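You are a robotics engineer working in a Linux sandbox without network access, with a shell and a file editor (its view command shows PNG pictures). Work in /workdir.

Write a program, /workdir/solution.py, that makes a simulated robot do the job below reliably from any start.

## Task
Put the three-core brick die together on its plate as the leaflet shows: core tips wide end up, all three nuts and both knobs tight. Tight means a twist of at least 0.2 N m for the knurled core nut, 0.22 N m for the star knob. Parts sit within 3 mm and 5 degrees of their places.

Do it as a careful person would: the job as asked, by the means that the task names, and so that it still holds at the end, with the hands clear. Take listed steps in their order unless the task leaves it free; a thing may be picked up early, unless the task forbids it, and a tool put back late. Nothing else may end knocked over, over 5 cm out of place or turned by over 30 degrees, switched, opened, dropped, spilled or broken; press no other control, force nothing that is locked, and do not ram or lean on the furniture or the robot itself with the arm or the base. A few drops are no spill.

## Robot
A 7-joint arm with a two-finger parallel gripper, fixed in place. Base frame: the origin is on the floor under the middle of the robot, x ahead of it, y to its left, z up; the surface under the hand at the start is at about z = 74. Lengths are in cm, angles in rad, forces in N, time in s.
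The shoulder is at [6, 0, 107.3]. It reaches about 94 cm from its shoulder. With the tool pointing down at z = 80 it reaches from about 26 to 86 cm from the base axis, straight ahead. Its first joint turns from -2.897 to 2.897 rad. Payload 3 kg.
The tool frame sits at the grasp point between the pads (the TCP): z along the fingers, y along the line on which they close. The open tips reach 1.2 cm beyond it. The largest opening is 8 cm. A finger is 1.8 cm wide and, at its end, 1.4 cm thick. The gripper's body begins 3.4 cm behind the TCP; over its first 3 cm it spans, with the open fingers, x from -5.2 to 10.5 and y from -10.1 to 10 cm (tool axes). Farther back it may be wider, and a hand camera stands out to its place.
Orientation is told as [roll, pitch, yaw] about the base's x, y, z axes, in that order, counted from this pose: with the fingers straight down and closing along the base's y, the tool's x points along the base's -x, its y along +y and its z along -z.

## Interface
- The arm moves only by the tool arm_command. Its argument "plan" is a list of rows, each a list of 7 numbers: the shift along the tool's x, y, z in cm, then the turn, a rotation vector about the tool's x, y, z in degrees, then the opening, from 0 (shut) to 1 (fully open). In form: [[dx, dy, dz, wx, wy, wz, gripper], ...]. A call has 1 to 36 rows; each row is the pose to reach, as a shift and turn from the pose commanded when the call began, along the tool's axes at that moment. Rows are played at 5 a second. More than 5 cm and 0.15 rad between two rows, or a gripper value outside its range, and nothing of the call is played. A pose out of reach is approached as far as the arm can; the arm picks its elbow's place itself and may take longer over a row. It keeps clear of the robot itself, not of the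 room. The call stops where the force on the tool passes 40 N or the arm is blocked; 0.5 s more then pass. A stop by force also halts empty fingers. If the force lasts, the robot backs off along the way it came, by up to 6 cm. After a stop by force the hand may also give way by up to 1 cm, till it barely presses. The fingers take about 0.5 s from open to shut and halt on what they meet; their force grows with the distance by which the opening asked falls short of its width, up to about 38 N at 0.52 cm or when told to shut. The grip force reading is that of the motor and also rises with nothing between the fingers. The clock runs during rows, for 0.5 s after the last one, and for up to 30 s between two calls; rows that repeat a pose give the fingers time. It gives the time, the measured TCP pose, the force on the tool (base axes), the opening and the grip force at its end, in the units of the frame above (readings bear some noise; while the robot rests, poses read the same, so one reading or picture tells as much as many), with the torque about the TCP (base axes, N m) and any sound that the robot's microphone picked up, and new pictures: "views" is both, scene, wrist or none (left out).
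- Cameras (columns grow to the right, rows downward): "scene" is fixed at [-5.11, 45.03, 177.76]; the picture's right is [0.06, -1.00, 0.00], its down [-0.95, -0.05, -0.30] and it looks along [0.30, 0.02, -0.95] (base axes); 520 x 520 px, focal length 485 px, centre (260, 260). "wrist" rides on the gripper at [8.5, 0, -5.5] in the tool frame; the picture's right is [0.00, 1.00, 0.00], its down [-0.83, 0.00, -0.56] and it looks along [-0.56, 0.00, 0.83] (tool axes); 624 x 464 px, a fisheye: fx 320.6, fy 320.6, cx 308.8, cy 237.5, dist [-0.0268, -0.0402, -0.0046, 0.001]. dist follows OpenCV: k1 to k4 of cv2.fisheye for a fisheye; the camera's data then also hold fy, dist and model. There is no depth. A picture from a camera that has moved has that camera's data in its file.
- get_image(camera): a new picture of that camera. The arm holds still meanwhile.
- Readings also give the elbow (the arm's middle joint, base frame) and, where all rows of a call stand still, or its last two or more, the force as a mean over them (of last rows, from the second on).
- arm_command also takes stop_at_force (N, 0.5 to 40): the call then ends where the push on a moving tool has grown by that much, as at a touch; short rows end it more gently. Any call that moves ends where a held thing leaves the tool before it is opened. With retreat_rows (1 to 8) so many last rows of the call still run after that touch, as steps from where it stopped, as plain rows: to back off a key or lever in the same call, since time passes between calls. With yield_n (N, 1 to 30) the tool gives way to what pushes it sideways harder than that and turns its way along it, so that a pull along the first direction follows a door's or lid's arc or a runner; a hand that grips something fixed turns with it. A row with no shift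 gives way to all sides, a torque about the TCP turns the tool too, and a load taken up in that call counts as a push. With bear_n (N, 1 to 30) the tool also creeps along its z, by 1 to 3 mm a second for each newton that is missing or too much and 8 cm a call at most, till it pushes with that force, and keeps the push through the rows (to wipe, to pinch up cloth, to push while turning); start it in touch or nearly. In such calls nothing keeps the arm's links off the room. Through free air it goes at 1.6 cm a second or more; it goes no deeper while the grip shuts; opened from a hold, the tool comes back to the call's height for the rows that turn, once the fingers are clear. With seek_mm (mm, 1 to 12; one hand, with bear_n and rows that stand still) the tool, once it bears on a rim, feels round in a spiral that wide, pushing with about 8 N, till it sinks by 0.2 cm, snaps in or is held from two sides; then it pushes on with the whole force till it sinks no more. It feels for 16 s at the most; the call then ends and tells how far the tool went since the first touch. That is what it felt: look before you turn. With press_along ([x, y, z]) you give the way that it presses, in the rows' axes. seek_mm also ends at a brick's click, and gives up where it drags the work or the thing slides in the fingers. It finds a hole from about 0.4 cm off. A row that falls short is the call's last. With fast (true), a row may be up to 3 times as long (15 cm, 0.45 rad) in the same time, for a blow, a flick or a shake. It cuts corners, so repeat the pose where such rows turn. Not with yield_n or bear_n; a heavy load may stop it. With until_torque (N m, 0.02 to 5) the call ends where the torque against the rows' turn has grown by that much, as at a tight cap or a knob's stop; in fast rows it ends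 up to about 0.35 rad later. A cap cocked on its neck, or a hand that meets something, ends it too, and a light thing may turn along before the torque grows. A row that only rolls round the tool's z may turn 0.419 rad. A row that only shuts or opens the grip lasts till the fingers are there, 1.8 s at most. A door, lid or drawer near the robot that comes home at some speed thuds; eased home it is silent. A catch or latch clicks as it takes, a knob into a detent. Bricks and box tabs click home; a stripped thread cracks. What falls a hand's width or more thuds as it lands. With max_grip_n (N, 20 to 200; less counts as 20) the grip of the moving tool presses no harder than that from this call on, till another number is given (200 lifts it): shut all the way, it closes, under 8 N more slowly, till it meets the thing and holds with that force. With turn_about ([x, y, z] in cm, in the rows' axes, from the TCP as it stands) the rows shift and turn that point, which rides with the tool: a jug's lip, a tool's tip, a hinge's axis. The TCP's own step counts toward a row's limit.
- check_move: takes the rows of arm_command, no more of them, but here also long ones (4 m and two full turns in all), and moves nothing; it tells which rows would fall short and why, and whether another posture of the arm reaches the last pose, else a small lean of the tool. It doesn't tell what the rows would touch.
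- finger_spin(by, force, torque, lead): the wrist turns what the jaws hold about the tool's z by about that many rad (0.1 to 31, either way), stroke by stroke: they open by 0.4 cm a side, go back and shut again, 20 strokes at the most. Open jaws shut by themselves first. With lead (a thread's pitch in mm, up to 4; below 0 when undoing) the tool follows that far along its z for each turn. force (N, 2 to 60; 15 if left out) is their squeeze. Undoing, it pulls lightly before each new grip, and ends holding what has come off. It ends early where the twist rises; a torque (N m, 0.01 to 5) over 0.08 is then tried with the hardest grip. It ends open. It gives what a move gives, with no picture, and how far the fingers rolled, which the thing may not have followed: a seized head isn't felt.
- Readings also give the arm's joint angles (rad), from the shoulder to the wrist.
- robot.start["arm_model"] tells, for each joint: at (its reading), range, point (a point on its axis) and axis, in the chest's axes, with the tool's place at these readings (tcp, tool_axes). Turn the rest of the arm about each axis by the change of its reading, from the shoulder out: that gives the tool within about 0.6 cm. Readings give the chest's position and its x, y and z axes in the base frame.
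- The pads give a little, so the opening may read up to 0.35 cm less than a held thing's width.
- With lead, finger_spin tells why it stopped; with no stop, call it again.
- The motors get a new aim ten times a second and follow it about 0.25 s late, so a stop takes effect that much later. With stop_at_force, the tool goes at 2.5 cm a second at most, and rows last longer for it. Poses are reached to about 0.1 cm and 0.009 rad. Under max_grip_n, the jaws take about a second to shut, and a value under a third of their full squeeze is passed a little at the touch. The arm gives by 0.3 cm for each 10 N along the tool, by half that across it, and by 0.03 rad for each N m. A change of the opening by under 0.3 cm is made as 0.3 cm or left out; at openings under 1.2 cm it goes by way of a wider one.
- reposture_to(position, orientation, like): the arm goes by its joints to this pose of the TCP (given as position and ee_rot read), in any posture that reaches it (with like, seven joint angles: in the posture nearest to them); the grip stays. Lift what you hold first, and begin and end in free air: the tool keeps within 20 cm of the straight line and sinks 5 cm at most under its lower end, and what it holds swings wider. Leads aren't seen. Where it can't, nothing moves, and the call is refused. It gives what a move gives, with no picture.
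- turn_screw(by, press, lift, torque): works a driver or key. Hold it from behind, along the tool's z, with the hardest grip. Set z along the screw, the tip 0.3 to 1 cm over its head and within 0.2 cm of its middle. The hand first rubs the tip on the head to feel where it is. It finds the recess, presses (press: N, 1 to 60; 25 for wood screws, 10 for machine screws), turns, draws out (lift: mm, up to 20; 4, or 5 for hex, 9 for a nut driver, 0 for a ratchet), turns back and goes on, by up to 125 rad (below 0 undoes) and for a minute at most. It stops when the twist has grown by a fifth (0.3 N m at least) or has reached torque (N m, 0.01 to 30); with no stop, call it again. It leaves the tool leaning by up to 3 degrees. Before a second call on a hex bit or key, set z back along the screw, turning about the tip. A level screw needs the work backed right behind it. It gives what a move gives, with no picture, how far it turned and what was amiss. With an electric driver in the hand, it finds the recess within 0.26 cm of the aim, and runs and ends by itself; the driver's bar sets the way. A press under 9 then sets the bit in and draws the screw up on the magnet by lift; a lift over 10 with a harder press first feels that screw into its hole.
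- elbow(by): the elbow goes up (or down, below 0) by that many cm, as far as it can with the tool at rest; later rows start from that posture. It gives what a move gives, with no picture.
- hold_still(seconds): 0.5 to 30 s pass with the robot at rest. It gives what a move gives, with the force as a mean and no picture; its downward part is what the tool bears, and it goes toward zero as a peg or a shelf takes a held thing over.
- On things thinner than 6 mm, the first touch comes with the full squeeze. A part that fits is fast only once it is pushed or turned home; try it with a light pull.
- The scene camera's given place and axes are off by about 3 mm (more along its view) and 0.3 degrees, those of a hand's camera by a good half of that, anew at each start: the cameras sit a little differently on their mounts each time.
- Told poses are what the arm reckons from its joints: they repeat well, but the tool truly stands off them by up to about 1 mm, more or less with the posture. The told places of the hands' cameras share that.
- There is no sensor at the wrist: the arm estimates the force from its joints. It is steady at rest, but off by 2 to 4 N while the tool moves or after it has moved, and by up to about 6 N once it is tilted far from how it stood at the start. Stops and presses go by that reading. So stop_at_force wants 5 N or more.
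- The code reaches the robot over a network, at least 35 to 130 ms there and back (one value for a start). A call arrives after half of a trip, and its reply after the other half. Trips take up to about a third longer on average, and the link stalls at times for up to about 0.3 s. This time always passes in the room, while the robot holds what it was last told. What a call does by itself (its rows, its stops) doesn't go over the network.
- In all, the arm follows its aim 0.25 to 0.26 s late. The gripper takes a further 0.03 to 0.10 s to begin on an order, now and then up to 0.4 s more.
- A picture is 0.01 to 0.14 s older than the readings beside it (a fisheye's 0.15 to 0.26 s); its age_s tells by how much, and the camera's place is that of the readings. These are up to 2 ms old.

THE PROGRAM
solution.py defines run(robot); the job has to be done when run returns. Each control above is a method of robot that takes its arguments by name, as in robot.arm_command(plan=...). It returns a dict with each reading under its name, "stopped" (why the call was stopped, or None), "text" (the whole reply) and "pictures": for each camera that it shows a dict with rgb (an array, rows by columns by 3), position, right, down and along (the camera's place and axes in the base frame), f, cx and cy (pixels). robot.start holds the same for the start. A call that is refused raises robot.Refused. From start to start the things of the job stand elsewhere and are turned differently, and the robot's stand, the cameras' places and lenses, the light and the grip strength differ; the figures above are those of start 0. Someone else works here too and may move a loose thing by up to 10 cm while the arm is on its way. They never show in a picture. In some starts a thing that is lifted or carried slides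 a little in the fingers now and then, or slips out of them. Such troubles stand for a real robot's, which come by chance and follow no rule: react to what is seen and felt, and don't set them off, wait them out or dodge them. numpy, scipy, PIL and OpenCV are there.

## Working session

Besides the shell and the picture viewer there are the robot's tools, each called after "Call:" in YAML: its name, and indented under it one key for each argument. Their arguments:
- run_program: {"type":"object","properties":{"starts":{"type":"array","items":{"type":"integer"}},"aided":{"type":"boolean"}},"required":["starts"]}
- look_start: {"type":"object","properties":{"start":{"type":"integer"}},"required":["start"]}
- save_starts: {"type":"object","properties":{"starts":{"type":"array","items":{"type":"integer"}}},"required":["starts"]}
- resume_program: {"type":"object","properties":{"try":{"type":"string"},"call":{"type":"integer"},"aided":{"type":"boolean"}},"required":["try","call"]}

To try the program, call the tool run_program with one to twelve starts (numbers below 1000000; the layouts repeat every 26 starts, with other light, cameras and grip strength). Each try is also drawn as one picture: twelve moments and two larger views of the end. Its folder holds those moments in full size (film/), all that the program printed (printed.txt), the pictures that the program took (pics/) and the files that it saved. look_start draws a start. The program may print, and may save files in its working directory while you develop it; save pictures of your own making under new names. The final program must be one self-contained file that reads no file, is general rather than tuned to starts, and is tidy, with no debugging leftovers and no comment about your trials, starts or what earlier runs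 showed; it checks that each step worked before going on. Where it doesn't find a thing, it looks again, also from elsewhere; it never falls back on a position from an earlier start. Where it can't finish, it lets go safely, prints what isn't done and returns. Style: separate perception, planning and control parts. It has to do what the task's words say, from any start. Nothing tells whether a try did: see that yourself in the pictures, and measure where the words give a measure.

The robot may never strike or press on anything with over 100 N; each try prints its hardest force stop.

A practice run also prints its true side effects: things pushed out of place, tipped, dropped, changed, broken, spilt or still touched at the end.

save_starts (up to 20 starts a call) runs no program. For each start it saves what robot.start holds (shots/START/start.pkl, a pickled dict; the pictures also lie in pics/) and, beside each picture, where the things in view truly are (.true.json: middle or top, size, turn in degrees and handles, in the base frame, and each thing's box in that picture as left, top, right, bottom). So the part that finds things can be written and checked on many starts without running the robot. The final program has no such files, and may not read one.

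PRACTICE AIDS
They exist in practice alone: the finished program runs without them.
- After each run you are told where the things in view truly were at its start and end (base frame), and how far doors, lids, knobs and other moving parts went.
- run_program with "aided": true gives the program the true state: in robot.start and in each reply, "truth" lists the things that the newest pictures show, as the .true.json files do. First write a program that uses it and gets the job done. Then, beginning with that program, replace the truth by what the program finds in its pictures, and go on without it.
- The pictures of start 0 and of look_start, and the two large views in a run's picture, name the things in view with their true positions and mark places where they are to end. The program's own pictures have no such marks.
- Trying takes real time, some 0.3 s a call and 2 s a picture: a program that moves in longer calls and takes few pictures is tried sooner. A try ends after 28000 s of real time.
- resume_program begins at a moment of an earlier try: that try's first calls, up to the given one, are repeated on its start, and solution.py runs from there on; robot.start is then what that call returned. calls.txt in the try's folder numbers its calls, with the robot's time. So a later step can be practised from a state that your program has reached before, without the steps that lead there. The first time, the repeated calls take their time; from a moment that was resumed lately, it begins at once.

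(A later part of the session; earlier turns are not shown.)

```bash
cd /workdir; cat src/10_head.py src/20_shapes.py src/25_kit.py
```

```text
"""Assembles the three-core brick die in the order of its leaflet.

Perception fits edge models of the plate and the parts to the pictures, planning
chooses parts, grips and paths, and control moves the arm and checks each step.
Lengths are in cm, angles in rad, forces in N; a pose is a 4 x 4 matrix.
"""
import math
import re
from dataclasses import dataclass
from itertools import product

import cv2
import numpy as np
from scipy.spatial.transform import Rotation

# =============================================================================
# Poses
# =============================================================================

TOOL_DOWN = np.diag([-1.0, 1.0, -1.0])
TOOL_DOWN_POSE = np.diag([-1.0, 1.0, -1.0, 1.0])


def pose(position=(0, 0, 0), rotation=None):
    matrix = np.eye(4)
    matrix[:3, 3] = position
    if rotation is not None:
        matrix[:3, :3] = rotation
    return matrix


def turn(vector):
    return Rotation.from_rotvec(vector).as_matrix()


def flat_pose(x, y, z, yaw=0.0):
    return pose((x, y, z), turn((0, 0, yaw)))


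def hand_pose(position, yaw, lean=0.0, roll=0.0):
    """The tool pointing down, its camera facing along yaw, its fingers leaning back by lean."""
    return pose(position, turn((0, 0, yaw)) @ turn((roll, 0, 0)) @ turn((0, lean, 0)) @ TOOL_DOWN)


def from_twist(twist):
    return pose(twist[:3], turn(twist[3:]))


def to_twist(matrix):
    return np.r_[matrix[:3, 3], Rotation.from_matrix(matrix[:3, :3]).as_rotvec()]


def inverse(matrix):
    rotation = matrix[:3, :3].T
    return pose(-rotation @ matrix[:3, 3], rotation)


def apply(matrix, points):
    return np.asarray(points, float) @ matrix[:3, :3].T + matrix[:3, 3]


def shifted(matrix, shift):
    return pose(shift) @ matrix


def raised(matrix, height):
    return shifted(matrix, (0, 0, height))


def yaw_of(matrix):
    return math.atan2(matrix[1, 0], matrix[0, 0])


def hand_angles(tool):
    """The yaw, lean and roll of a tool pose, as hand_pose takes them."""
    yaw, roll, lean = Rotation.from_matrix(tool[:3, :3] @ TOOL_DOWN).as_euler("ZXY")
    return np.array([yaw, lean, roll])


def heading(yaw):
    return np.array([math.cos(yaw), math.sin(yaw), 0.0])


def wrap(angle, period=2 * math.pi):
    return (angle + period / 2) % period - period / 2


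def distance(first, second):
    """The distance between two places as seen from above."""
    return math.hypot(first[0] - second[0], first[1] - second[1])


def tilt_of(matrix):
    """The angle between a pose's z axis and the vertical, up or down."""
    return math.acos(min(1.0, abs(matrix[2, 2])))


def unit(vectors):
    return vectors / (np.linalg.norm(vectors, axis=-1, keepdims=True) + 1e-12)


# =============================================================================
# The kit: each part has its origin in the middle of its underside, x along it
# =============================================================================

TABLE_Z = 74.0
PLATE_HEIGHT = 2.2
NOTCH_DEPTH = 1.3
WALL_X, WALL_Y = 13.6, 6.9
CORE_PITCH = 7.2
ROD_TOP = 6.2
DOWEL_HEIGHT = 1.4
CORNER_PIN_HEIGHT = 3.9
LINER_X, DOWEL_SPAN = 6.675, 4.0
STUD_HEIGHT = 5.0
POST_HEIGHT = 2.9
LEAFLET_SIDE, LEAFLET_SLOPE = 29.7, math.radians(62)


class Shape:
    """A rigid thing: sharp edges to look for, and convex solids that hide what lies behind."""

    def __init__(self):
        self.points = np.zeros((0, 3))
        self.tangents = np.zeros((0, 3))
        self.cones = []
        self.knees = []
        self.solids = []
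        self.hulls = []

    def add_edge(self, points, tangents):
        self.points = np.vstack([self.points, points])
        self.tangents = np.vstack([self.tangents, unit(np.broadcast_to(tangents, points.shape))])

    def add_line(self, start, end):
        start, end = np.array(start, float), np.array(end, float)
        length = np.linalg.norm(end - start)
        count = int(np.clip(length / 0.25, 5, 12 + length * 1.5))
        share = np.linspace(0.15, length - 0.15, count)[:, None] / length
        self.add_edge(start + share * (end - start), end - start)

    def add_outline(self, corners, z):
        for start, end in zip(corners, corners[1:] + corners[:1]):
            self.add_line((*start, z), (*end, z))

    def add_ring(self, x, y, z, radius, lobes=0, depth=0.0):
        count = int(12 + 16 * radius)
        angle = np.arange(count) * 2 * math.pi / count

        def rim(a):
            r = radius + depth * np.cos(lobes * a)
            return np.c_[x + r * np.cos(a), y + r * np.sin(a), np.full(count, z)]

        self.add_edge(rim(angle), rim(angle + 0.01) - rim(angle - 0.01))

    def add_block(self, low, high, edges=True):
        (x0, y0, z0), (x1, y1, z1) = low, high
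        self.solids.append(np.c_[np.vstack([np.eye(3), -np.eye(3)]), [x1, y1, z1, -x0, -y0, -z0]])
        self.hulls.append(np.array(list(product(*zip(low, high))), float))
        if edges:
            corners = [(x0, y0), (x1, y0), (x1, y1), (x0, y1)]
            self.add_outline(corners, z1)
            self.add_outline(corners, z0)
            for corner in corners:
                self.add_line((*corner, z0), (*corner, z1))

    def add_cone(self, x, y, z0, z1, r0, r1=None, outline=True):
        r1 = r0 if r1 is None else r1
        angle = np.arange(12) * math.pi / 6
        slope = (r1 - r0) / (z1 - z0)
        normals = np.c_[np.cos(angle), np.sin(angle), np.full(12, -slope)]
        sides = np.c_[normals, normals @ (x, y, z0) + 0.96 * r0] / math.hypot(1, slope)
        self.solids.append(np.vstack([sides, (0, 0, 1, z1), (0, 0, -1, -z0)]))
        self.hulls.append(np.vstack([normals * (r, r, 0) + (x, y, z) for z, r in ((z0, r0), (z1, r1))]))
        if outline:
            self.cones.append((x, y, z0, z1, r0, r1))

    def add_pin(self, x, y, z0, z1, radius, tip_radius):
        self.add_cone(x, y, z0, z1 - 0.15, radius)
        if tip_radius > 0.2:
            self.add_ring(x, y, z1, tip_radius)

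    def add_knee(self, below, knee, above):
        """A blunt edge of a turned profile, which shows only where it is part of the outline."""
        out = np.array([heading(angle) for angle in np.arange(36) * math.pi / 18])
        normals = [(z1 - z0) * out + (0, 0, r0 - r1) for (z0, r0), (z1, r1) in ((below, knee), (knee, above))]
        self.knees.append((knee[1] * out + (0, 0, knee[0]), np.cross((0, 0, 1), out), *normals))

    def add_shape(self, other, place):
        """Joins another shape to this one, at a pose that is turned about z only."""
        back, rotation = inverse(place), place[:3, :3]
        self.add_edge(apply(place, other.points), other.tangents @ rotation.T)
        self.cones += [(*apply(place, (x, y, z0)), z1 + place[2, 3], r0, r1)
                       for x, y, z0, z1, r0, r1 in other.cones]
        self.solids += [np.c_[planes[:, :3] @ back[:3, :3], planes[:, 3] - planes[:, :3] @ back[:3, 3]]
                        for planes in other.solids]
        self.hulls += [apply(place, hull) for hull in other.hulls]

    def edges_from(self, eye):
        """The sharp edges, and the outlines of the round faces as seen from eye."""
        points, tangents = [self.points], [self.tangents]
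        for x, y, z0, z1, r0, r1 in self.cones:
            radius_at_eye = r0 + (r1 - r0) * (eye[2] - z0) / (z1 - z0)
            ratio = radius_at_eye / (math.hypot(eye[0] - x, eye[1] - y) + 1e-9)
            if abs(ratio) > 0.95:
                continue
            share = np.linspace(0.15, 0.85, int(3 + 1.5 * (z1 - z0)))[:, None]
            for side in (-1, 1):
                out = heading(math.atan2(eye[1] - y, eye[0] - x) + side * math.acos(ratio))
                start, end = (x, y, z0) + r0 * out, (x, y, z1) + r1 * out
                points.append(start + share * (end - start))
                tangents.append(np.tile(unit(end - start), (len(share), 1)))
        for ring, around, below, above in self.knees:
            outline = ((eye - ring) * below).sum(axis=1) * ((eye - ring) * above).sum(axis=1) < 0
            points.append(ring[outline])
            tangents.append(around[outline])
        return np.vstack(points), np.vstack(tangents)

    def hides(self, eye, points, margin):
        """Which points lie behind this shape, grown by margin, as seen from eye."""
        hidden = np.zeros(len(points), bool)
        rays = points - eye
        for planes in self.solids:
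            room = planes[:, 3] + margin - planes[:, :3] @ eye
            rate = rays @ planes[:, :3].T
            rate[np.abs(rate) < 1e-9] = 1e-9
            crossing = room / rate
            enter = np.where(rate < 0, crossing, 0.0).max(axis=1).clip(0)
            leave = np.where(rate > 0, crossing, 1.0).min(axis=1).clip(max=1)
            hidden |= enter < leave
        return hidden


def plate_shape():
    shape, top = Shape(), PLATE_HEIGHT
    floor = top - NOTCH_DEPTH
    outer = [(-17, -9), (17, -9), (17, 9), (-17, 9)]
    half = [(12.7, -6), (12.7, -0.87), (14.57, -0.87), (14.57, 0.87), (12.7, 0.87), (12.7, 6)]
    shape.add_outline(outer, top)
    shape.add_outline(half + [(-x, -y) for x, y in half], top)
    for s in (-1, 1):
        def block(x0, x1, y0, y1, z0, z1, edges=False):
            corners = np.array([(s * x0, s * y0, z0), (s * x1, s * y1, z1)])
            shape.add_block(corners.min(axis=0), corners.max(axis=0), edges)

        block(-17, 17, 6, 9, 0, top)
        block(12.7, 17, 0.87, 9, 0, top)
        block(12.7, 17, -9, -0.87, 0, top)
        block(14.57, 17, -9, 9, 0, top)
        block(12.7, 17, -9, 9, 0, floor)
        block(-0.63, 0.63, 6.03, 7.77, top, top + POST_HEIGHT, edges=True)
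        shape.add_pin(0, s * WALL_Y, top + POST_HEIGHT, top + STUD_HEIGHT, 0.4, 0.3)
        for t in (-1, 1):
            shape.add_ring(t * 15.7, s * 7.5, top, 0.5)
            shape.add_pin(t * WALL_X, s * WALL_Y, top, top + CORNER_PIN_HEIGHT, 0.29, 0.15)
            for x in (LINER_X - DOWEL_SPAN, LINER_X + DOWEL_SPAN):
                shape.add_pin(t * x, s * WALL_Y, top, top + DOWEL_HEIGHT, 0.29, 0.15)
    return shape


def bar_shape(length, width, height, holes=(), rods=()):
    shape = Shape()
    shape.add_block((-length / 2, -width / 2, 0), (length / 2, width / 2, height))
    for x, radius in holes:
        shape.add_ring(x, 0, height, radius)
        shape.add_ring(x, 0, 0, radius)
    for x in rods:
        shape.add_pin(x, 0, height, ROD_TOP, 0.4, 0.3)
    return shape


def round_shape(profile, bore):
    """A turned part with a bore, from its (height, radius) profile."""
    shape = Shape()
    for z, radius in (profile[-1], profile[0]):
        shape.add_ring(0, 0, z, radius)
        shape.add_ring(0, 0, z, bore)
    for (z0, r0), (z1, r1) in zip(profile, profile[1:]):
        shape.add_cone(0, 0, z0, z1, r0, r1, outline=z1 - z0 > 0.3)
    for corners in zip(profile, profile[1:], profile[2:]):
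        shape.add_knee(*corners)
    return shape


def knob_shape():
    """A six-lobed star on a round hub."""
    shape = Shape()
    for z in (0.4, 1.6):
        shape.add_ring(0, 0, z, 1.66, lobes=6, depth=0.13)
    shape.add_ring(0, 0, 1.6, 0.42)
    shape.add_cone(0, 0, 0.4, 1.6, 1.58, outline=False)
    for lobe in np.arange(6) * math.pi / 3:
        shape.add_cone(*1.15 * heading(lobe)[:2], 0.4, 1.6, 0.64, outline=False)
    shape.add_ring(0, 0, 0, 0.9)
    shape.add_ring(0, 0, 0, 0.42)
    shape.add_cone(0, 0, 0, 0.4, 0.9, outline=False)
    return shape


def leaflet_shape(length):
    """A sheet that leans back from its foot, as a flight of narrow steps."""
    shape = Shape()
    for y in np.arange(0, LEAFLET_SIDE * math.cos(LEAFLET_SLOPE), 0.5):
        top = (y + 0.5) * math.tan(LEAFLET_SLOPE) + 1
        shape.add_block((-length / 2, y, 0), (length / 2, y + 2, top), edges=False)
    return shape


def finger_blocks(opening):
    blocks = []
    for y0, y1, z0, z1, x in ((0, 1.45, -0.9, 1.1, 0.9), (0.9, 2.1, -2.2, -0.9, 1.0),
                              (0.9, 2.7, -3.4, -1.6, 1.05)):
        y0, y1 = y0 + opening / 2, y1 + opening / 2
        blocks += [((-x, y0, z0), (x, y1, z1)), ((-x, -y1, z0), (x, -y0, z1))]
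    return blocks


def hand_shape(opening):
    """What the wrist camera sees of the gripper, in the tool frame."""
    shape = Shape()
    for low, high in [((-3.0, -10, -9), (2.2, 10, -3.4)), *finger_blocks(opening)]:
        shape.add_block(low, high, edges=False)
    return shape


@dataclass(eq=False)
class Kind:
    """One sort of part: its model, its body's size, and how it is gripped.

    The TCP is at the height grip_z of an upright part and at one of turn_z of a
    fallen one. A reversible part is the same upside down.
    """
    name: str
    shape: Shape
    colour: str
    size: tuple
    period: float = math.pi
    grip_z: float = 0.0
    turn_z: tuple = ()
    reversible: bool = False
    tumbles: tuple = ()

    def __post_init__(self):
        self.round = self.size[0] == self.size[1]
        self.middle = np.array([0, 0, self.size[2] / 2])
        self.corners = np.vstack(self.shape.hulls) if self.round else \
            self.middle + np.array(list(product((-0.5, 0.5), repeat=3))) * self.size
        self.upright = Rest(self, (0, 0, 0), regrips=0, settle=0.45 if self.round else 0.2)
        self.rests = [self.upright] + [Rest(self, *tumble) for tumble in self.tumbles]

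    def angles_to_rests(self, ups):
        """The angles between directions of the part's own and the one that is up in each rest."""
        x, y, z = np.atleast_2d(ups).T
        x, y = (0 * x, np.hypot(x, y)) if self.round else (abs(x), abs(y))
        folded = np.c_[x, y, abs(z) if self.reversible else z]
        return np.arccos((folded @ np.array([rest.up for rest in self.rests]).T).clip(-1, 1))


class Rest:
    """A way to lie on a level surface, reached from upright by a turn.

    A part that is let go within the angle settle of it falls into it, and has to
    be gripped and turned regrips times to get upright again.
    """

    def __init__(self, kind, rotation_vector, regrips, settle):
        rotation = turn(rotation_vector)
        self.kind, self.up, self.regrips, self.settle = kind, rotation[2], regrips, settle
        corners = kind.corners @ rotation.T
        low, high = corners.min(axis=0), corners.max(axis=0)
        self.size = high - low
        self.pose = pose(-np.r_[(low + high)[:2] / 2, low[2]], rotation)
        self.lying = abs(self.up[2]) < 0.9
        self.period = kind.period if not self.lying else math.pi if kind.reversible else 2 * math.pi


ON_SIDE, ON_HEAD, ON_END = (math.pi / 2, 0, 0), (math.pi, 0, 0), (0, -math.pi / 2, 0)
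ON_CONE = (math.atan2(1.0, 0.6), 0, 0)
ROD_WIDTH = 0.8

PLATE = Kind("plate", plate_shape(), "grey", (34, 18, PLATE_HEIGHT))
LEAFLET = Kind("leaflet", leaflet_shape(44), "grey", (42, 1, 0), period=2 * math.pi)
BRIDGE = Kind("core bridge", bar_shape(29, 1.6, 1.2, rods=(-CORE_PITCH, 0, CORE_PITCH)),
              "grey", (29, 1.6, 1.2), grip_z=4.6, turn_z=(4.6,), tumbles=[(ON_SIDE, 1, 0.1)])
SLEEVE = Kind("core sleeve", round_shape([(0, 0.9), (1.8, 0.9)], 0.44),
              "black", (1.8, 1.8, 1.8), period=0, grip_z=2.0, turn_z=(0.4, 0.9, 1.4),
              reversible=True, tumbles=[(ON_SIDE, 1, 0.3)])
TIP = Kind("core tip", round_shape([(0, 1.1), (1.0, 1.7), (2.12, 1.7), (2.2, 1.62)], 0.44),
           "grey", (3.4, 3.4, 2.2), period=0, grip_z=1.9, turn_z=(1.6,),
           tumbles=[(ON_CONE, 1, 0.2), (ON_SIDE, 1, 0.3), (ON_HEAD, 2, 0.4)])
NUT = Kind("core nut", round_shape([(0, 1.32), (1.3, 1.32)], 0.42),
           "brass", (2.65, 2.65, 1.3), period=0, grip_z=1.35, turn_z=(0.15, 0.65, 1.15),
           reversible=True, tumbles=[(ON_SIDE, 1, 0.1)])
SHORT_LINER = Kind("short liner", bar_shape(11.9, 1.8, 3, [(-DOWEL_SPAN, 0.35), (DOWEL_SPAN, 0.35)]),
                   "grey", (11.9, 1.8, 3), grip_z=2.7, turn_z=(0.8, 1.5, 2.2),
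                   reversible=True, tumbles=[(ON_SIDE, 2, 0.2), (ON_END, 1, 0.015)])
LONG_LINER = Kind("long liner", bar_shape(15.6, 1.8, 3, [(-WALL_Y, 0.35), (WALL_Y, 0.35)]),
                  "grey", (15.6, 1.8, 3), grip_z=2.7, turn_z=(0.8, 1.5, 2.2),
                  reversible=True, tumbles=[(ON_SIDE, 2, 0.2), (ON_END, 1, 0.015)])
CLAMP = Kind("clamp bar", bar_shape(29, 1.8, 1, [(-WALL_X, 0.35), (0, 0.45), (WALL_X, 0.35)]),
             "blue", (29, 1.8, 1), grip_z=1.35, turn_z=(0.5,), reversible=True, tumbles=[(ON_SIDE, 1, 0.1)])
KNOB = Kind("star knob", knob_shape(), "red", (3.4, 3.4, 1.6), period=math.pi / 3, grip_z=1.5,
            turn_z=(1.0, 1.5), tumbles=[(ON_SIDE, 1, 0.15), (ON_HEAD, 2, 0.4)])
PARTS = (BRIDGE, SLEEVE, TIP, NUT, SHORT_LINER, LONG_LINER, CLAMP, KNOB)
```

```bash
cd /workdir; cat src/30_vision.py src/35_search.py
```

```text
# =============================================================================
# Perception: pictures and edge fitting
# =============================================================================

CAMERA_MOUNT = pose((8.505, 0.0, -5.375), turn((0, -0.5978, 0)) @ turn((0, 0, math.pi / 2)))
FISHEYE_LIMIT = 1.0


class View:
    """A picture with its camera; for the wrist camera also the tool that carries it."""

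    def __init__(self, picture, opening=None, mount_error=None):
        self.rgb = picture["rgb"]
        self.focal = np.array([picture["f"], picture.get("fy", picture["f"])])
        self.centre = np.array([picture["cx"], picture["cy"]])
        self.dist = picture.get("dist")
        axes = np.array([picture["right"], picture["down"], picture["along"]], float).T
        self.told = pose(picture["position"], Rotation.from_matrix(axes).as_matrix())
        self.tool = None if opening is None else self.told @ inverse(CAMERA_MOUNT)
        self.hand = [] if opening is None else [(hand_shape(opening), self.tool)]
        self.image = cv2.GaussianBlur(self.rgb.astype(np.float32), (0, 0), 0.6)
        self.correct(np.zeros(6) if mount_error is None else mount_error)

    def correct(self, mount_error):
        self.pose = self.told @ from_twist(mount_error)
        self.eye = self.pose[:3, 3]

    def _stretch(self, angle):
        square = angle * angle
        k = self.dist
        return 1 + square * (k[0] + square * (k[1] + square * (k[2] + square * k[3])))

    def project(self, points):
        local = (np.asarray(points, float) - self.eye) @ self.pose[:3, :3]
        if self.dist is None:
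            scale = 1 / np.maximum(local[..., 2], 1e-3)
        else:
            radius = np.hypot(local[..., 0], local[..., 1]) + 1e-9
            angle = np.arctan2(radius, local[..., 2]).clip(max=1.3)
            scale = angle * self._stretch(angle) / radius
        return local[..., :2] * scale[..., None] * self.focal + self.centre

    def rays(self, pixels):
        plane = (np.asarray(pixels, float) - self.centre) / self.focal
        radius = np.linalg.norm(plane, axis=-1, keepdims=True) + 1e-9
        if self.dist is None:
            angle = np.arctan(radius)
        else:
            angle = radius
            for _ in range(12):
                angle = (radius / self._stretch(angle)).clip(max=1.3)
        local = np.concatenate([plane / radius * np.sin(angle), np.cos(angle)], axis=-1)
        return local @ self.pose[:3, :3].T

    def in_frame(self, pixels, border=4):
        size = np.array(self.rgb.shape[1::-1])
        inside = ((pixels > border) & (pixels < size - 1 - border)).all(axis=-1)
        if self.dist is not None:
            radius = np.linalg.norm(pixels - self.centre, axis=-1)
            inside &= radius < FISHEYE_LIMIT * self._stretch(FISHEYE_LIMIT) * self.focal[0] - border
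        return inside

    def sees(self, points, others=(), margin=0.1):
        """Which points are in the picture and behind neither the hand nor the other things."""
        seen = self.in_frame(self.project(points))
        for shape, place in [*self.hand, *others]:
            back = inverse(place)
            seen[seen] = ~shape.hides(apply(back, self.eye), apply(back, points[seen]), margin)
        return seen

    def on_level(self, pixels, z):
        """Where the rays of these pixels come down to the height z."""
        rays = self.rays(pixels)
        return self.eye + rays * (z - self.eye[2]) / rays[..., 2:].clip(max=-0.05)

    def clear_pixels(self, others, floor):
        """A mask of the pixels that show the floor level, not the hand or one of the others."""
        rows, columns = self.rgb.shape[:2]
        pixels = np.stack(np.meshgrid(np.arange(1.5, columns, 4), np.arange(1.5, rows, 4)), axis=-1)
        seen = self.sees(self.on_level(pixels.reshape(-1, 2), floor), others, margin=0.0)
        return cv2.resize(seen.reshape(pixels.shape[:2]).astype(np.float32), (columns, rows)) > 0.5

    def sample(self, pixels, image=None):
        pixels = np.asarray(pixels, np.float32)
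        rows = pixels.reshape(-1, pixels.shape[-2], 2)
        image = self.image if image is None else image
        values = cv2.remap(image, rows, None, cv2.INTER_LINEAR, borderMode=cv2.BORDER_REPLICATE)
        return values.reshape(pixels.shape[:-1] + image.shape[2:])


@dataclass
class Edges:
    """Model edge points in one view, with the picture's edges that were found beside them."""
    view: View
    local: np.ndarray
    pixels: np.ndarray
    normals: np.ndarray
    offsets: np.ndarray = None
    strength: np.ndarray = None

    def misses(self, place):
        """The distances in pixels to the found edges, and their slopes by the points' shifts."""
        world = apply(place, self.local)
        pixels = self.view.project(world)
        slopes = [((self.view.project(world + 0.01 * axis) - pixels) * self.normals).sum(1) / 0.01
                  for axis in np.eye(3)]
        return ((pixels - self.pixels) * self.normals).sum(1) - self.offsets, np.array(slopes).T


def visible_edges(view, shape, place, others=()):
    eye = apply(inverse(place), view.eye)
    local, tangents = shape.edges_from(eye)
    world = apply(place, local)
    pixels = view.project(world)
    along = (view.project(apply(place, local + 0.01 * tangents)) - pixels) / 0.01
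    scale = view.focal[0] / np.linalg.norm(world - view.eye, axis=1)
    keep = (np.linalg.norm(along, axis=1) > 0.25 * scale) & ~shape.hides(eye, local, -0.02)
    keep[keep] = view.sees(world[keep], others)
    along = unit(along[keep])
    return Edges(view, local[keep], pixels[keep], np.c_[-along[:, 1], along[:, 0]])


def match_edges(view, shape, place, others, reach):
    """Looks across each visible model edge for the nearest clear step in colour."""
    edges = visible_edges(view, shape, place, others)
    if not len(edges.local):
        edges.offsets = edges.strength = np.zeros(0)
        return edges
    steps = np.arange(-reach - 1.5, reach + 1.75, 0.5)
    across = edges.pixels[:, None] + steps[:, None] * edges.normals[:, None]
    along = edges.normals[:, None, ::-1] * (1, -1)
    profile = sum(view.sample(across + k * along) for k in (-1, 0, 1)) / 3
    slope = np.linalg.norm(profile[:, 2:] - profile[:, :-2], axis=2)
    before, here, after = slope[:, :-2], slope[:, 1:-1], slope[:, 2:]
    contrast = here / (profile[:, 2:-2].mean(axis=2) + 40)
    closeness = np.exp(-0.5 * (steps[2:-2] / (0.7 * reach)) ** 2)
    merit = np.sqrt(contrast.clip(max=0.4)) * closeness * ((here >= before) & (here > after))
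    pick = np.arange(len(merit)), merit.argmax(axis=1)
    curve = (2 * here - before - after)[pick].clip(1e-6)
    edges.offsets = steps[2:-2][pick[1]] + (0.25 * (after - before)[pick] / curve).clip(-0.25, 0.25)
    edges.strength = ((contrast[pick] - 0.03) / 0.07).clip(0, 1) * (merit[pick] > 0)
    return edges


def robust_weights(edges, misses, reach):
    return edges.strength / (1 + (misses / (0.25 * reach)) ** 2) ** 2


def by_twist(slopes, points, frame):
    """Turns slopes by point shifts into slopes by a twist of frame that carries the points."""
    return np.c_[slopes @ frame[:3, :3], np.cross(points - frame[:3, 3], slopes) @ frame[:3, :3]]


@dataclass
class Fit:
    """A fitted pose, the share of its visible edges that was found, and its uncertainty."""
    pose: np.ndarray
    support: float
    count: int
    spread: np.ndarray
    edges: list


def fit_pose(views, shape, start, freedom, others=(), reaches=(8, 5, 3, 2, 2), frame=None):
    """Fits a pose to the views. freedom says how far it may go along and about each axis."""
    frame = start if frame is None else frame
    inner = inverse(frame) @ start
    prior = np.diag(1 / np.maximum(freedom, 1e-5) ** 2)
    twist = np.zeros(6)
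    for reach in reaches:
        place = frame @ from_twist(twist) @ inner
        matches = [match_edges(view, shape, place, others, reach) for view in views]
        for _ in range(3):
            moved = frame @ from_twist(twist)
            normal, pull = prior.copy(), -prior @ twist
            for edges in matches:
                misses, slopes = edges.misses(moved @ inner)
                rows = by_twist(slopes, apply(moved @ inner, edges.local), moved)
                weighted = rows.T * robust_weights(edges, misses, reach)
                normal += weighted @ rows
                pull -= weighted @ misses
            twist += np.linalg.solve(normal, pull)
    place = frame @ from_twist(twist) @ inner
    matches = [match_edges(view, shape, place, others, 2) for view in views]
    found = np.concatenate([edges.strength * (np.abs(edges.offsets) < 1.0) for edges in matches])
    support = float(found.mean()) if len(found) else 0.0
    return Fit(place, support, len(found), np.sqrt(np.diag(np.linalg.inv(normal))), matches)


def calibrate_mount(views, shape, place, others=()):
    """Finds how the wrist camera sits on its mount from views of one thing at several headings."""
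    freedom = np.array([2, 2, 0.05, 0.001, 0.001, 0.1, 0.2, 0.2, 0.2, 0.004, 0.004, 0.004])
    prior = np.diag(10 / freedom ** 2)
    state = np.zeros(12)
    for reach in (8, 6, 4, 3, 2, 2):
        current = place @ from_twist(state[:6])
        matches = [match_edges(view, shape, current, others, reach) for view in views]
        for _ in range(3):
            current = place @ from_twist(state[:6])
            normal, pull = prior.copy(), -prior @ state
            for edges in matches:
                misses, slopes = edges.misses(current)
                world = apply(current, edges.local)
                rows = np.c_[by_twist(slopes, world, current),
                             -by_twist(slopes, world, edges.view.pose)]
                weighted = rows.T * robust_weights(edges, misses, reach)
                normal += weighted @ rows
                pull -= weighted @ misses
            state += np.linalg.solve(normal, pull)
            for view in views:
                view.correct(state[6:])
    return state[6:], place @ from_twist(state[:6])


# =============================================================================
# Perception: finding things
# =============================================================================

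UNKNOWN = np.float32(0.3)
LEAST_SCORE, SURE_SCORE = 0.36, 0.55


class Thing:
    """A part, the plate or the leaflet at a pose, with the score of the evidence for it."""

    def __init__(self, kind, place, score=0.0):
        if kind.reversible and place[2, 2] < -0.5:
            place = place @ pose(2 * kind.middle, turn(ON_HEAD))
        self.kind, self.pose, self.score = kind, place, score

    @property
    def place(self):
        return apply(self.pose, self.kind.middle)

    @property
    def model(self):
        return self.kind.shape, self.pose

    @property
    def rest(self):
        return self.kind.rests[self.kind.angles_to_rests(self.pose[2, :3]).argmin()]

    @property
    def footing(self):
        """A level frame at the thing's middle, its x as near as may be to the thing's own."""
        along = self.pose[:3, 0] if abs(self.pose[2, 0]) < 0.7 else self.pose[:3, 2]
        return flat_pose(*self.place, math.atan2(along[1], along[0]))


def ramp(values, zero, one):
    return ((values - zero) / (one - zero)).clip(0, 1).astype(np.float32)


def colour_maps(view):
    """How well each pixel fits each colour of the kit, judged against the wooden table."""
    logs = np.log(view.image + 4)
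    warm, red = logs[..., 0] - logs[..., 2], logs[..., 0] - logs[..., 1]
    wood = (warm > 0.2) & (warm < 1.0) & (red > 0.06) & (red < 0.45) & (logs[..., 0] > 3.5)
    if wood.any():
        warm, red = warm - np.median(warm[wood]), red - np.median(red[wood])
    light = logs.mean(axis=2)
    around = cv2.medianBlur(view.image.mean(axis=2).astype(np.uint8), 31)
    relative = light - np.log(around + 4.0)
    yellow = warm - 2.2 * red
    grey = ramp(warm, -0.15, -0.33) * ramp(warm, -1.0, -0.8) * ramp(red, 0.1, 0.0)
    glare = ramp(view.image.max(axis=2), 200, 230) * ramp(red, -0.05, -0.12)
    return {
        "grey": np.maximum(grey * ramp(yellow, 0.35, 0.2), glare),
        "black": np.maximum(grey * ramp(relative, 0.5, 0.2), ramp(relative, -0.2, -0.5)),
        "blue": ramp(warm, -0.7, -0.95),
        "red": ramp(red, 0.15, 0.3),
        "brass": np.maximum(ramp(yellow, 0.1, 0.25) * ramp(red, 0.2, 0.1), 0.8 * glare),
    }


def probes(rest):
    """Points on a thing's top, and groups of points just outside it."""
    length, width = rest.size[:2] / 2
    if rest.kind is PLATE:
        xs, ys = np.linspace(-1, 1, 9), np.linspace(-1, 1, 5)

        def frame(x, y):
            return [[(x * t, s * y) for t in xs] for s in (-1, 1)] + \
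                   [[(s * x, y * t) for t in ys] for s in (-1, 1)]

        inside = sum(frame(16.0, 8.1) + frame(13.6, 6.8), [])
        return np.array(inside), [np.array(group) for group in frame(18, 10) + frame(11.2, 4.4)]
    if rest.kind is LEAFLET:
        rows = [np.array([(x, y) for x in np.linspace(1 - length, length - 1, 11)])
                for y in (-0.8, 0.5, 1.5)]
        ends = [np.array([(s * (length + d), 0.5) for d in (0.8, 2)]) for s in (-1, 1)]
        return np.vstack(rows[1:]), rows[:1] + ends
    if rest.kind.round:
        circle = np.array([heading(k * math.pi / 6)[:2] for k in range(12)])
        inner, outer = min(length, width), math.hypot(length, width * rest.lying)
        inside = np.vstack([circle * (inner - 0.3), circle[::2] * (inner / 2 + 0.1)])
        return inside, np.split(circle * (outer + 0.45), 4)
    xs = np.linspace(0.4 - length, length - 0.4, 9)
    inside = np.array([(x, s * max(width - 0.4, 0.2)) for x in xs for s in (-1, 1)])
    sides = [np.array([(x, s * (width + 0.6)) for x in xs]) for s in (-1, 1)]
    ends = [np.array([(s * (length + d), 0) for d in (0.6, 1.0)]) for s in (-1, 1)]
    return inside, sides + ends


def colour_peaks(view, likeness, rest, centre, radius, limit, floor=TABLE_Z):
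    """The places and headings at which a thing's outline best matches the colours."""
    kind = rest.kind
    step = 0.2 if kind.round else 0.35 if kind in PARTS else 0.6
    inside, outside = probes(rest)
    pad = int((math.hypot(*rest.size[:2]) / 2 + 2) / step)
    half = int(radius / step)
    axis = np.arange(-half - pad, half + pad + 1) * step
    xs, ys = np.meshgrid(centre[0] + axis, centre[1] + axis, indexing="ij")

    def plane(share):
        pixels = view.project(np.stack([xs, ys, np.full_like(xs, floor + share * rest.size[2])], axis=-1))
        values = np.where(view.in_frame(pixels), view.sample(pixels, likeness), UNKNOWN)
        return cv2.GaussianBlur(values, (0, 0), 0.5)

    def at(values, point, spin):
        i, j = np.round(spin @ point / step).astype(int) + pad
        return values[i:i + 2 * half + 1, j:j + 2 * half + 1]

    top, bottom = map(plane, (0.6, 0.3) if kind.round and rest.lying else (1, 0))
    body, beside = 0.75 * top + 0.25 * bottom, np.minimum(top, bottom)
    best = np.full((2 * half + 1,) * 2, -1, np.float32)
    yaws = np.zeros_like(best)
    for yaw in [0] if kind.round else np.arange(0, kind.period, 1.6 * step / max(rest.size)):
        spin = turn((0, 0, yaw))[:2, :2]
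        groups = [sum(at(beside, p, spin) for p in group) / len(group) for group in outside]
        score = sum(at(body, p, spin) for p in inside) / len(inside)
        score -= 0.7 * sum(groups) / len(groups) + 0.3 * np.maximum.reduce(groups)
        yaws[score > best] = yaw
        best = np.maximum(best, score)
    window = np.ones((int(1.2 / step) | 1,) * 2, np.uint8)
    peaks = np.argwhere((best >= cv2.dilate(best, window)) & (best > 0.3))
    things = []
    for i, j in sorted(map(tuple, peaks), key=lambda peak: -best[peak])[:20 * limit]:
        thing = Thing(kind, flat_pose(xs[i + pad, j + pad], ys[i + pad, j + pad], floor, yaws[i, j]) @ rest.pose)
        if len(things) < limit and not any(overlap(thing, other) for other in things):
            things.append(thing)
    return things


def overlap(first, second):
    """Whether the middle of either thing lies within the other."""
    return any((np.abs(apply(inverse(a.pose), b.place) - a.kind.middle) < np.add(a.kind.size, 0.6) / 2).all()
               for a, b in ((first, second), (second, first)))


def refine(view, thing, others=(), slack=0.6):
    """Fits a thing to the view, trying the nearby shifts and the turns that its colours leave open."""
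    kind, rest = thing.kind, thing.rest
    scale = view.focal[0] / np.linalg.norm(thing.place - view.eye)
    reach = float(np.clip(0.8 * slack * scale, 2, 10))
    reaches = (reach, max(2, 0.6 * reach), max(2, 0.35 * reach), 2)
    freedom = np.array([slack, slack, 0.03, 0, 0, 0.2 * bool(rest.period)])
    if kind is PLATE:
        freedom[2:5] = 0.3, 0.005, 0.005

    def best(start, steps):
        frame = Thing(kind, start).footing
        starts = [frame @ flat_pose(x, y, 0, yaw) @ inverse(frame) @ start for x, y, yaw in steps]
        fits = [fit_pose([view], kind.shape, start, freedom, others, reaches, frame) for start in starts]
        return max(fits, key=lambda fit: fit.support)

    if slack < 0.5:
        return best(thing.pose, [(0, 0, 0)])
    yaws = np.arange(0, rest.period - 0.01, 0.35 if kind.round else math.pi) if rest.period else [0]
    sideways = [0] if kind.round and rest.period else [0, -slack, slack]
    fit = best(thing.pose, [(0, y, yaw) for y in sideways for yaw in yaws])
    if 0.3 < fit.support < 0.9:
        lengthways = [-1, 1] if kind.round or kind is PLATE else [-3.6, -2.4, -1.2, 1.2, 2.4, 3.6]
        other = best(fit.pose, [(x * slack, 0, 0) for x in lengthways])
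        fit = other if other.support > fit.support + 0.02 else fit
    return fit


def outline_contrast(fit, shape, likeness, clear):
    """By how much better the colours match just inside a fitted outline than just outside it."""
    edges, back = fit.edges[0], inverse(fit.pose)
    view = edges.view
    scale = view.focal[0] / np.linalg.norm(apply(fit.pose, edges.local) - view.eye, axis=1)
    step = (0.25 * scale).clip(1.8)[:, None] * edges.normals
    pixels = np.vstack([edges.pixels + step, edges.pixels - step])
    inside = shape.hides(apply(back, view.eye), apply(back, view.eye + 300 * view.rays(pixels)), 0.0)
    values, weights = view.sample(pixels, likeness), view.sample(pixels, clear.astype(np.float32))
    within, without = (((values * weights)[side].sum() + 2 * UNKNOWN) / (weights[side].sum() + 2)
                       for side in (inside, ~inside))
    return float(within - without)


def detect(view, rests, centre, radius, others=(), known=()):
    """The things in these rests within radius of centre, best first; known ones get a bonus."""
    colours, clear = colour_maps(view), view.clear_pixels(others, TABLE_Z)
    guesses = [(thing, 0.3, 0.1) for thing in known if distance(thing.place, centre) < radius]
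    for rest in rests:
        likeness = np.where(clear, colours[rest.kind.colour], UNKNOWN)
        peaks = colour_peaks(view, likeness, rest, centre, radius, 8)
        guesses += [(thing, 0.6, -0.03 * bool(rest.regrips)) for thing in peaks]
    found = []
    for thing, slack, bonus in guesses:
        kind, fit = thing.kind, refine(view, thing, others, slack)
        if fit.count >= 15:
            contrast = outline_contrast(fit, kind.shape, colours[kind.colour], clear)
            found.append(Thing(kind, fit.pose, fit.support * min(1.0, 1.25 * contrast) + bonus))
    kept = []
    for thing in sorted(found, key=lambda thing: -thing.score):
        if thing.score > LEAST_SCORE and not any(overlap(thing, other) for other in kept):
            kept.append(thing)
    return kept


def detect_leaflet(view, plate):
    """The leaflet's foot behind the plate, or None."""
    clear = view.clear_pixels([plate.model], TABLE_Z)
    likeness = np.where(clear, colour_maps(view)["grey"], UNKNOWN)
    peaks = colour_peaks(view, likeness, LEAFLET.upright, apply(plate.pose, (0, 22, 0)), 15, 5)
    facing = [peak for peak in peaks if peak.pose[:3, 1] @ plate.pose[:3, 1] > 0.8]
    return facing[0] if facing else None


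def block_surface(low, high, step):
    axes = [np.linspace(a, b, 2 + int((b - a) / step)) for a, b in zip(low, high)]
    points = np.array(np.meshgrid(*axes)).reshape(3, -1).T
    return points[((points == low) | (points == high)).any(axis=1)]


def part_points(kind):
    if kind.round:
        return kind.corners
    return np.vstack([block_surface(hull.min(axis=0), hull.max(axis=0), 0.8) for hull in kind.shape.hulls])


def share_seen(view, thing, others):
    return view.sees(apply(thing.pose, part_points(thing.kind)), others).mean()


def fit_in_hand(view, kind, in_hand):
    """How a held part sits in the jaws: as believed, unless the picture shows that it has slid."""
    spins = [flat_pose(0, 0, 0, yaw) for yaw in ((0, -0.35, 0.35) if kind is KNOB else (0,))]
    swivel = 0.2 if kind is KNOB else 0.03 if kind is BRIDGE else 0.0 if kind.round else 0.003

    def best(slides, freedom, reaches):
        starts = [view.tool @ from_twist((x, 0, z, 0, pitch, 0)) @ in_hand @ spin
                  for x, z, pitch in slides for spin in spins]
        fits = [fit_pose([view], kind.shape, start, np.array([*freedom, swivel]), (), reaches, view.tool)
                for start in starts]
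        return max(fits, key=lambda fit: fit.support)

    fit = best([(0, 0, 0)], (0.02, 0.03, 0.02, 0.005, 0.005), (4, 3, 2, 2))
    note('      in hand', kind.name, 'firm %.2f' % fit.support, tw(inverse(view.tool) @ fit.pose @ inverse(in_hand)))  #dev
    for slides in (product([0], (0, 0.3, 0.6), (0, -0.08, 0.08)),
                   product((-1.2, -0.6, 0, 0.6, 1.2), (0, 0.4, 0.8), (0, -0.2, 0.2))):
        loose = best(slides, (0.15, 0.03, 0.3, 0.01, 0.05), (8, 5, 3, 2, 2))
        if loose.support > fit.support + 0.1: note('      SLID %.2f>%.2f' % (fit.support, loose.support), tw(inverse(view.tool) @ loose.pose @ inverse(in_hand)))  #dev
        fit = loose if loose.support > fit.support + 0.1 else fit
        if fit.support > (0.6 if kind.round else 0.8):
            break
    return fit
```

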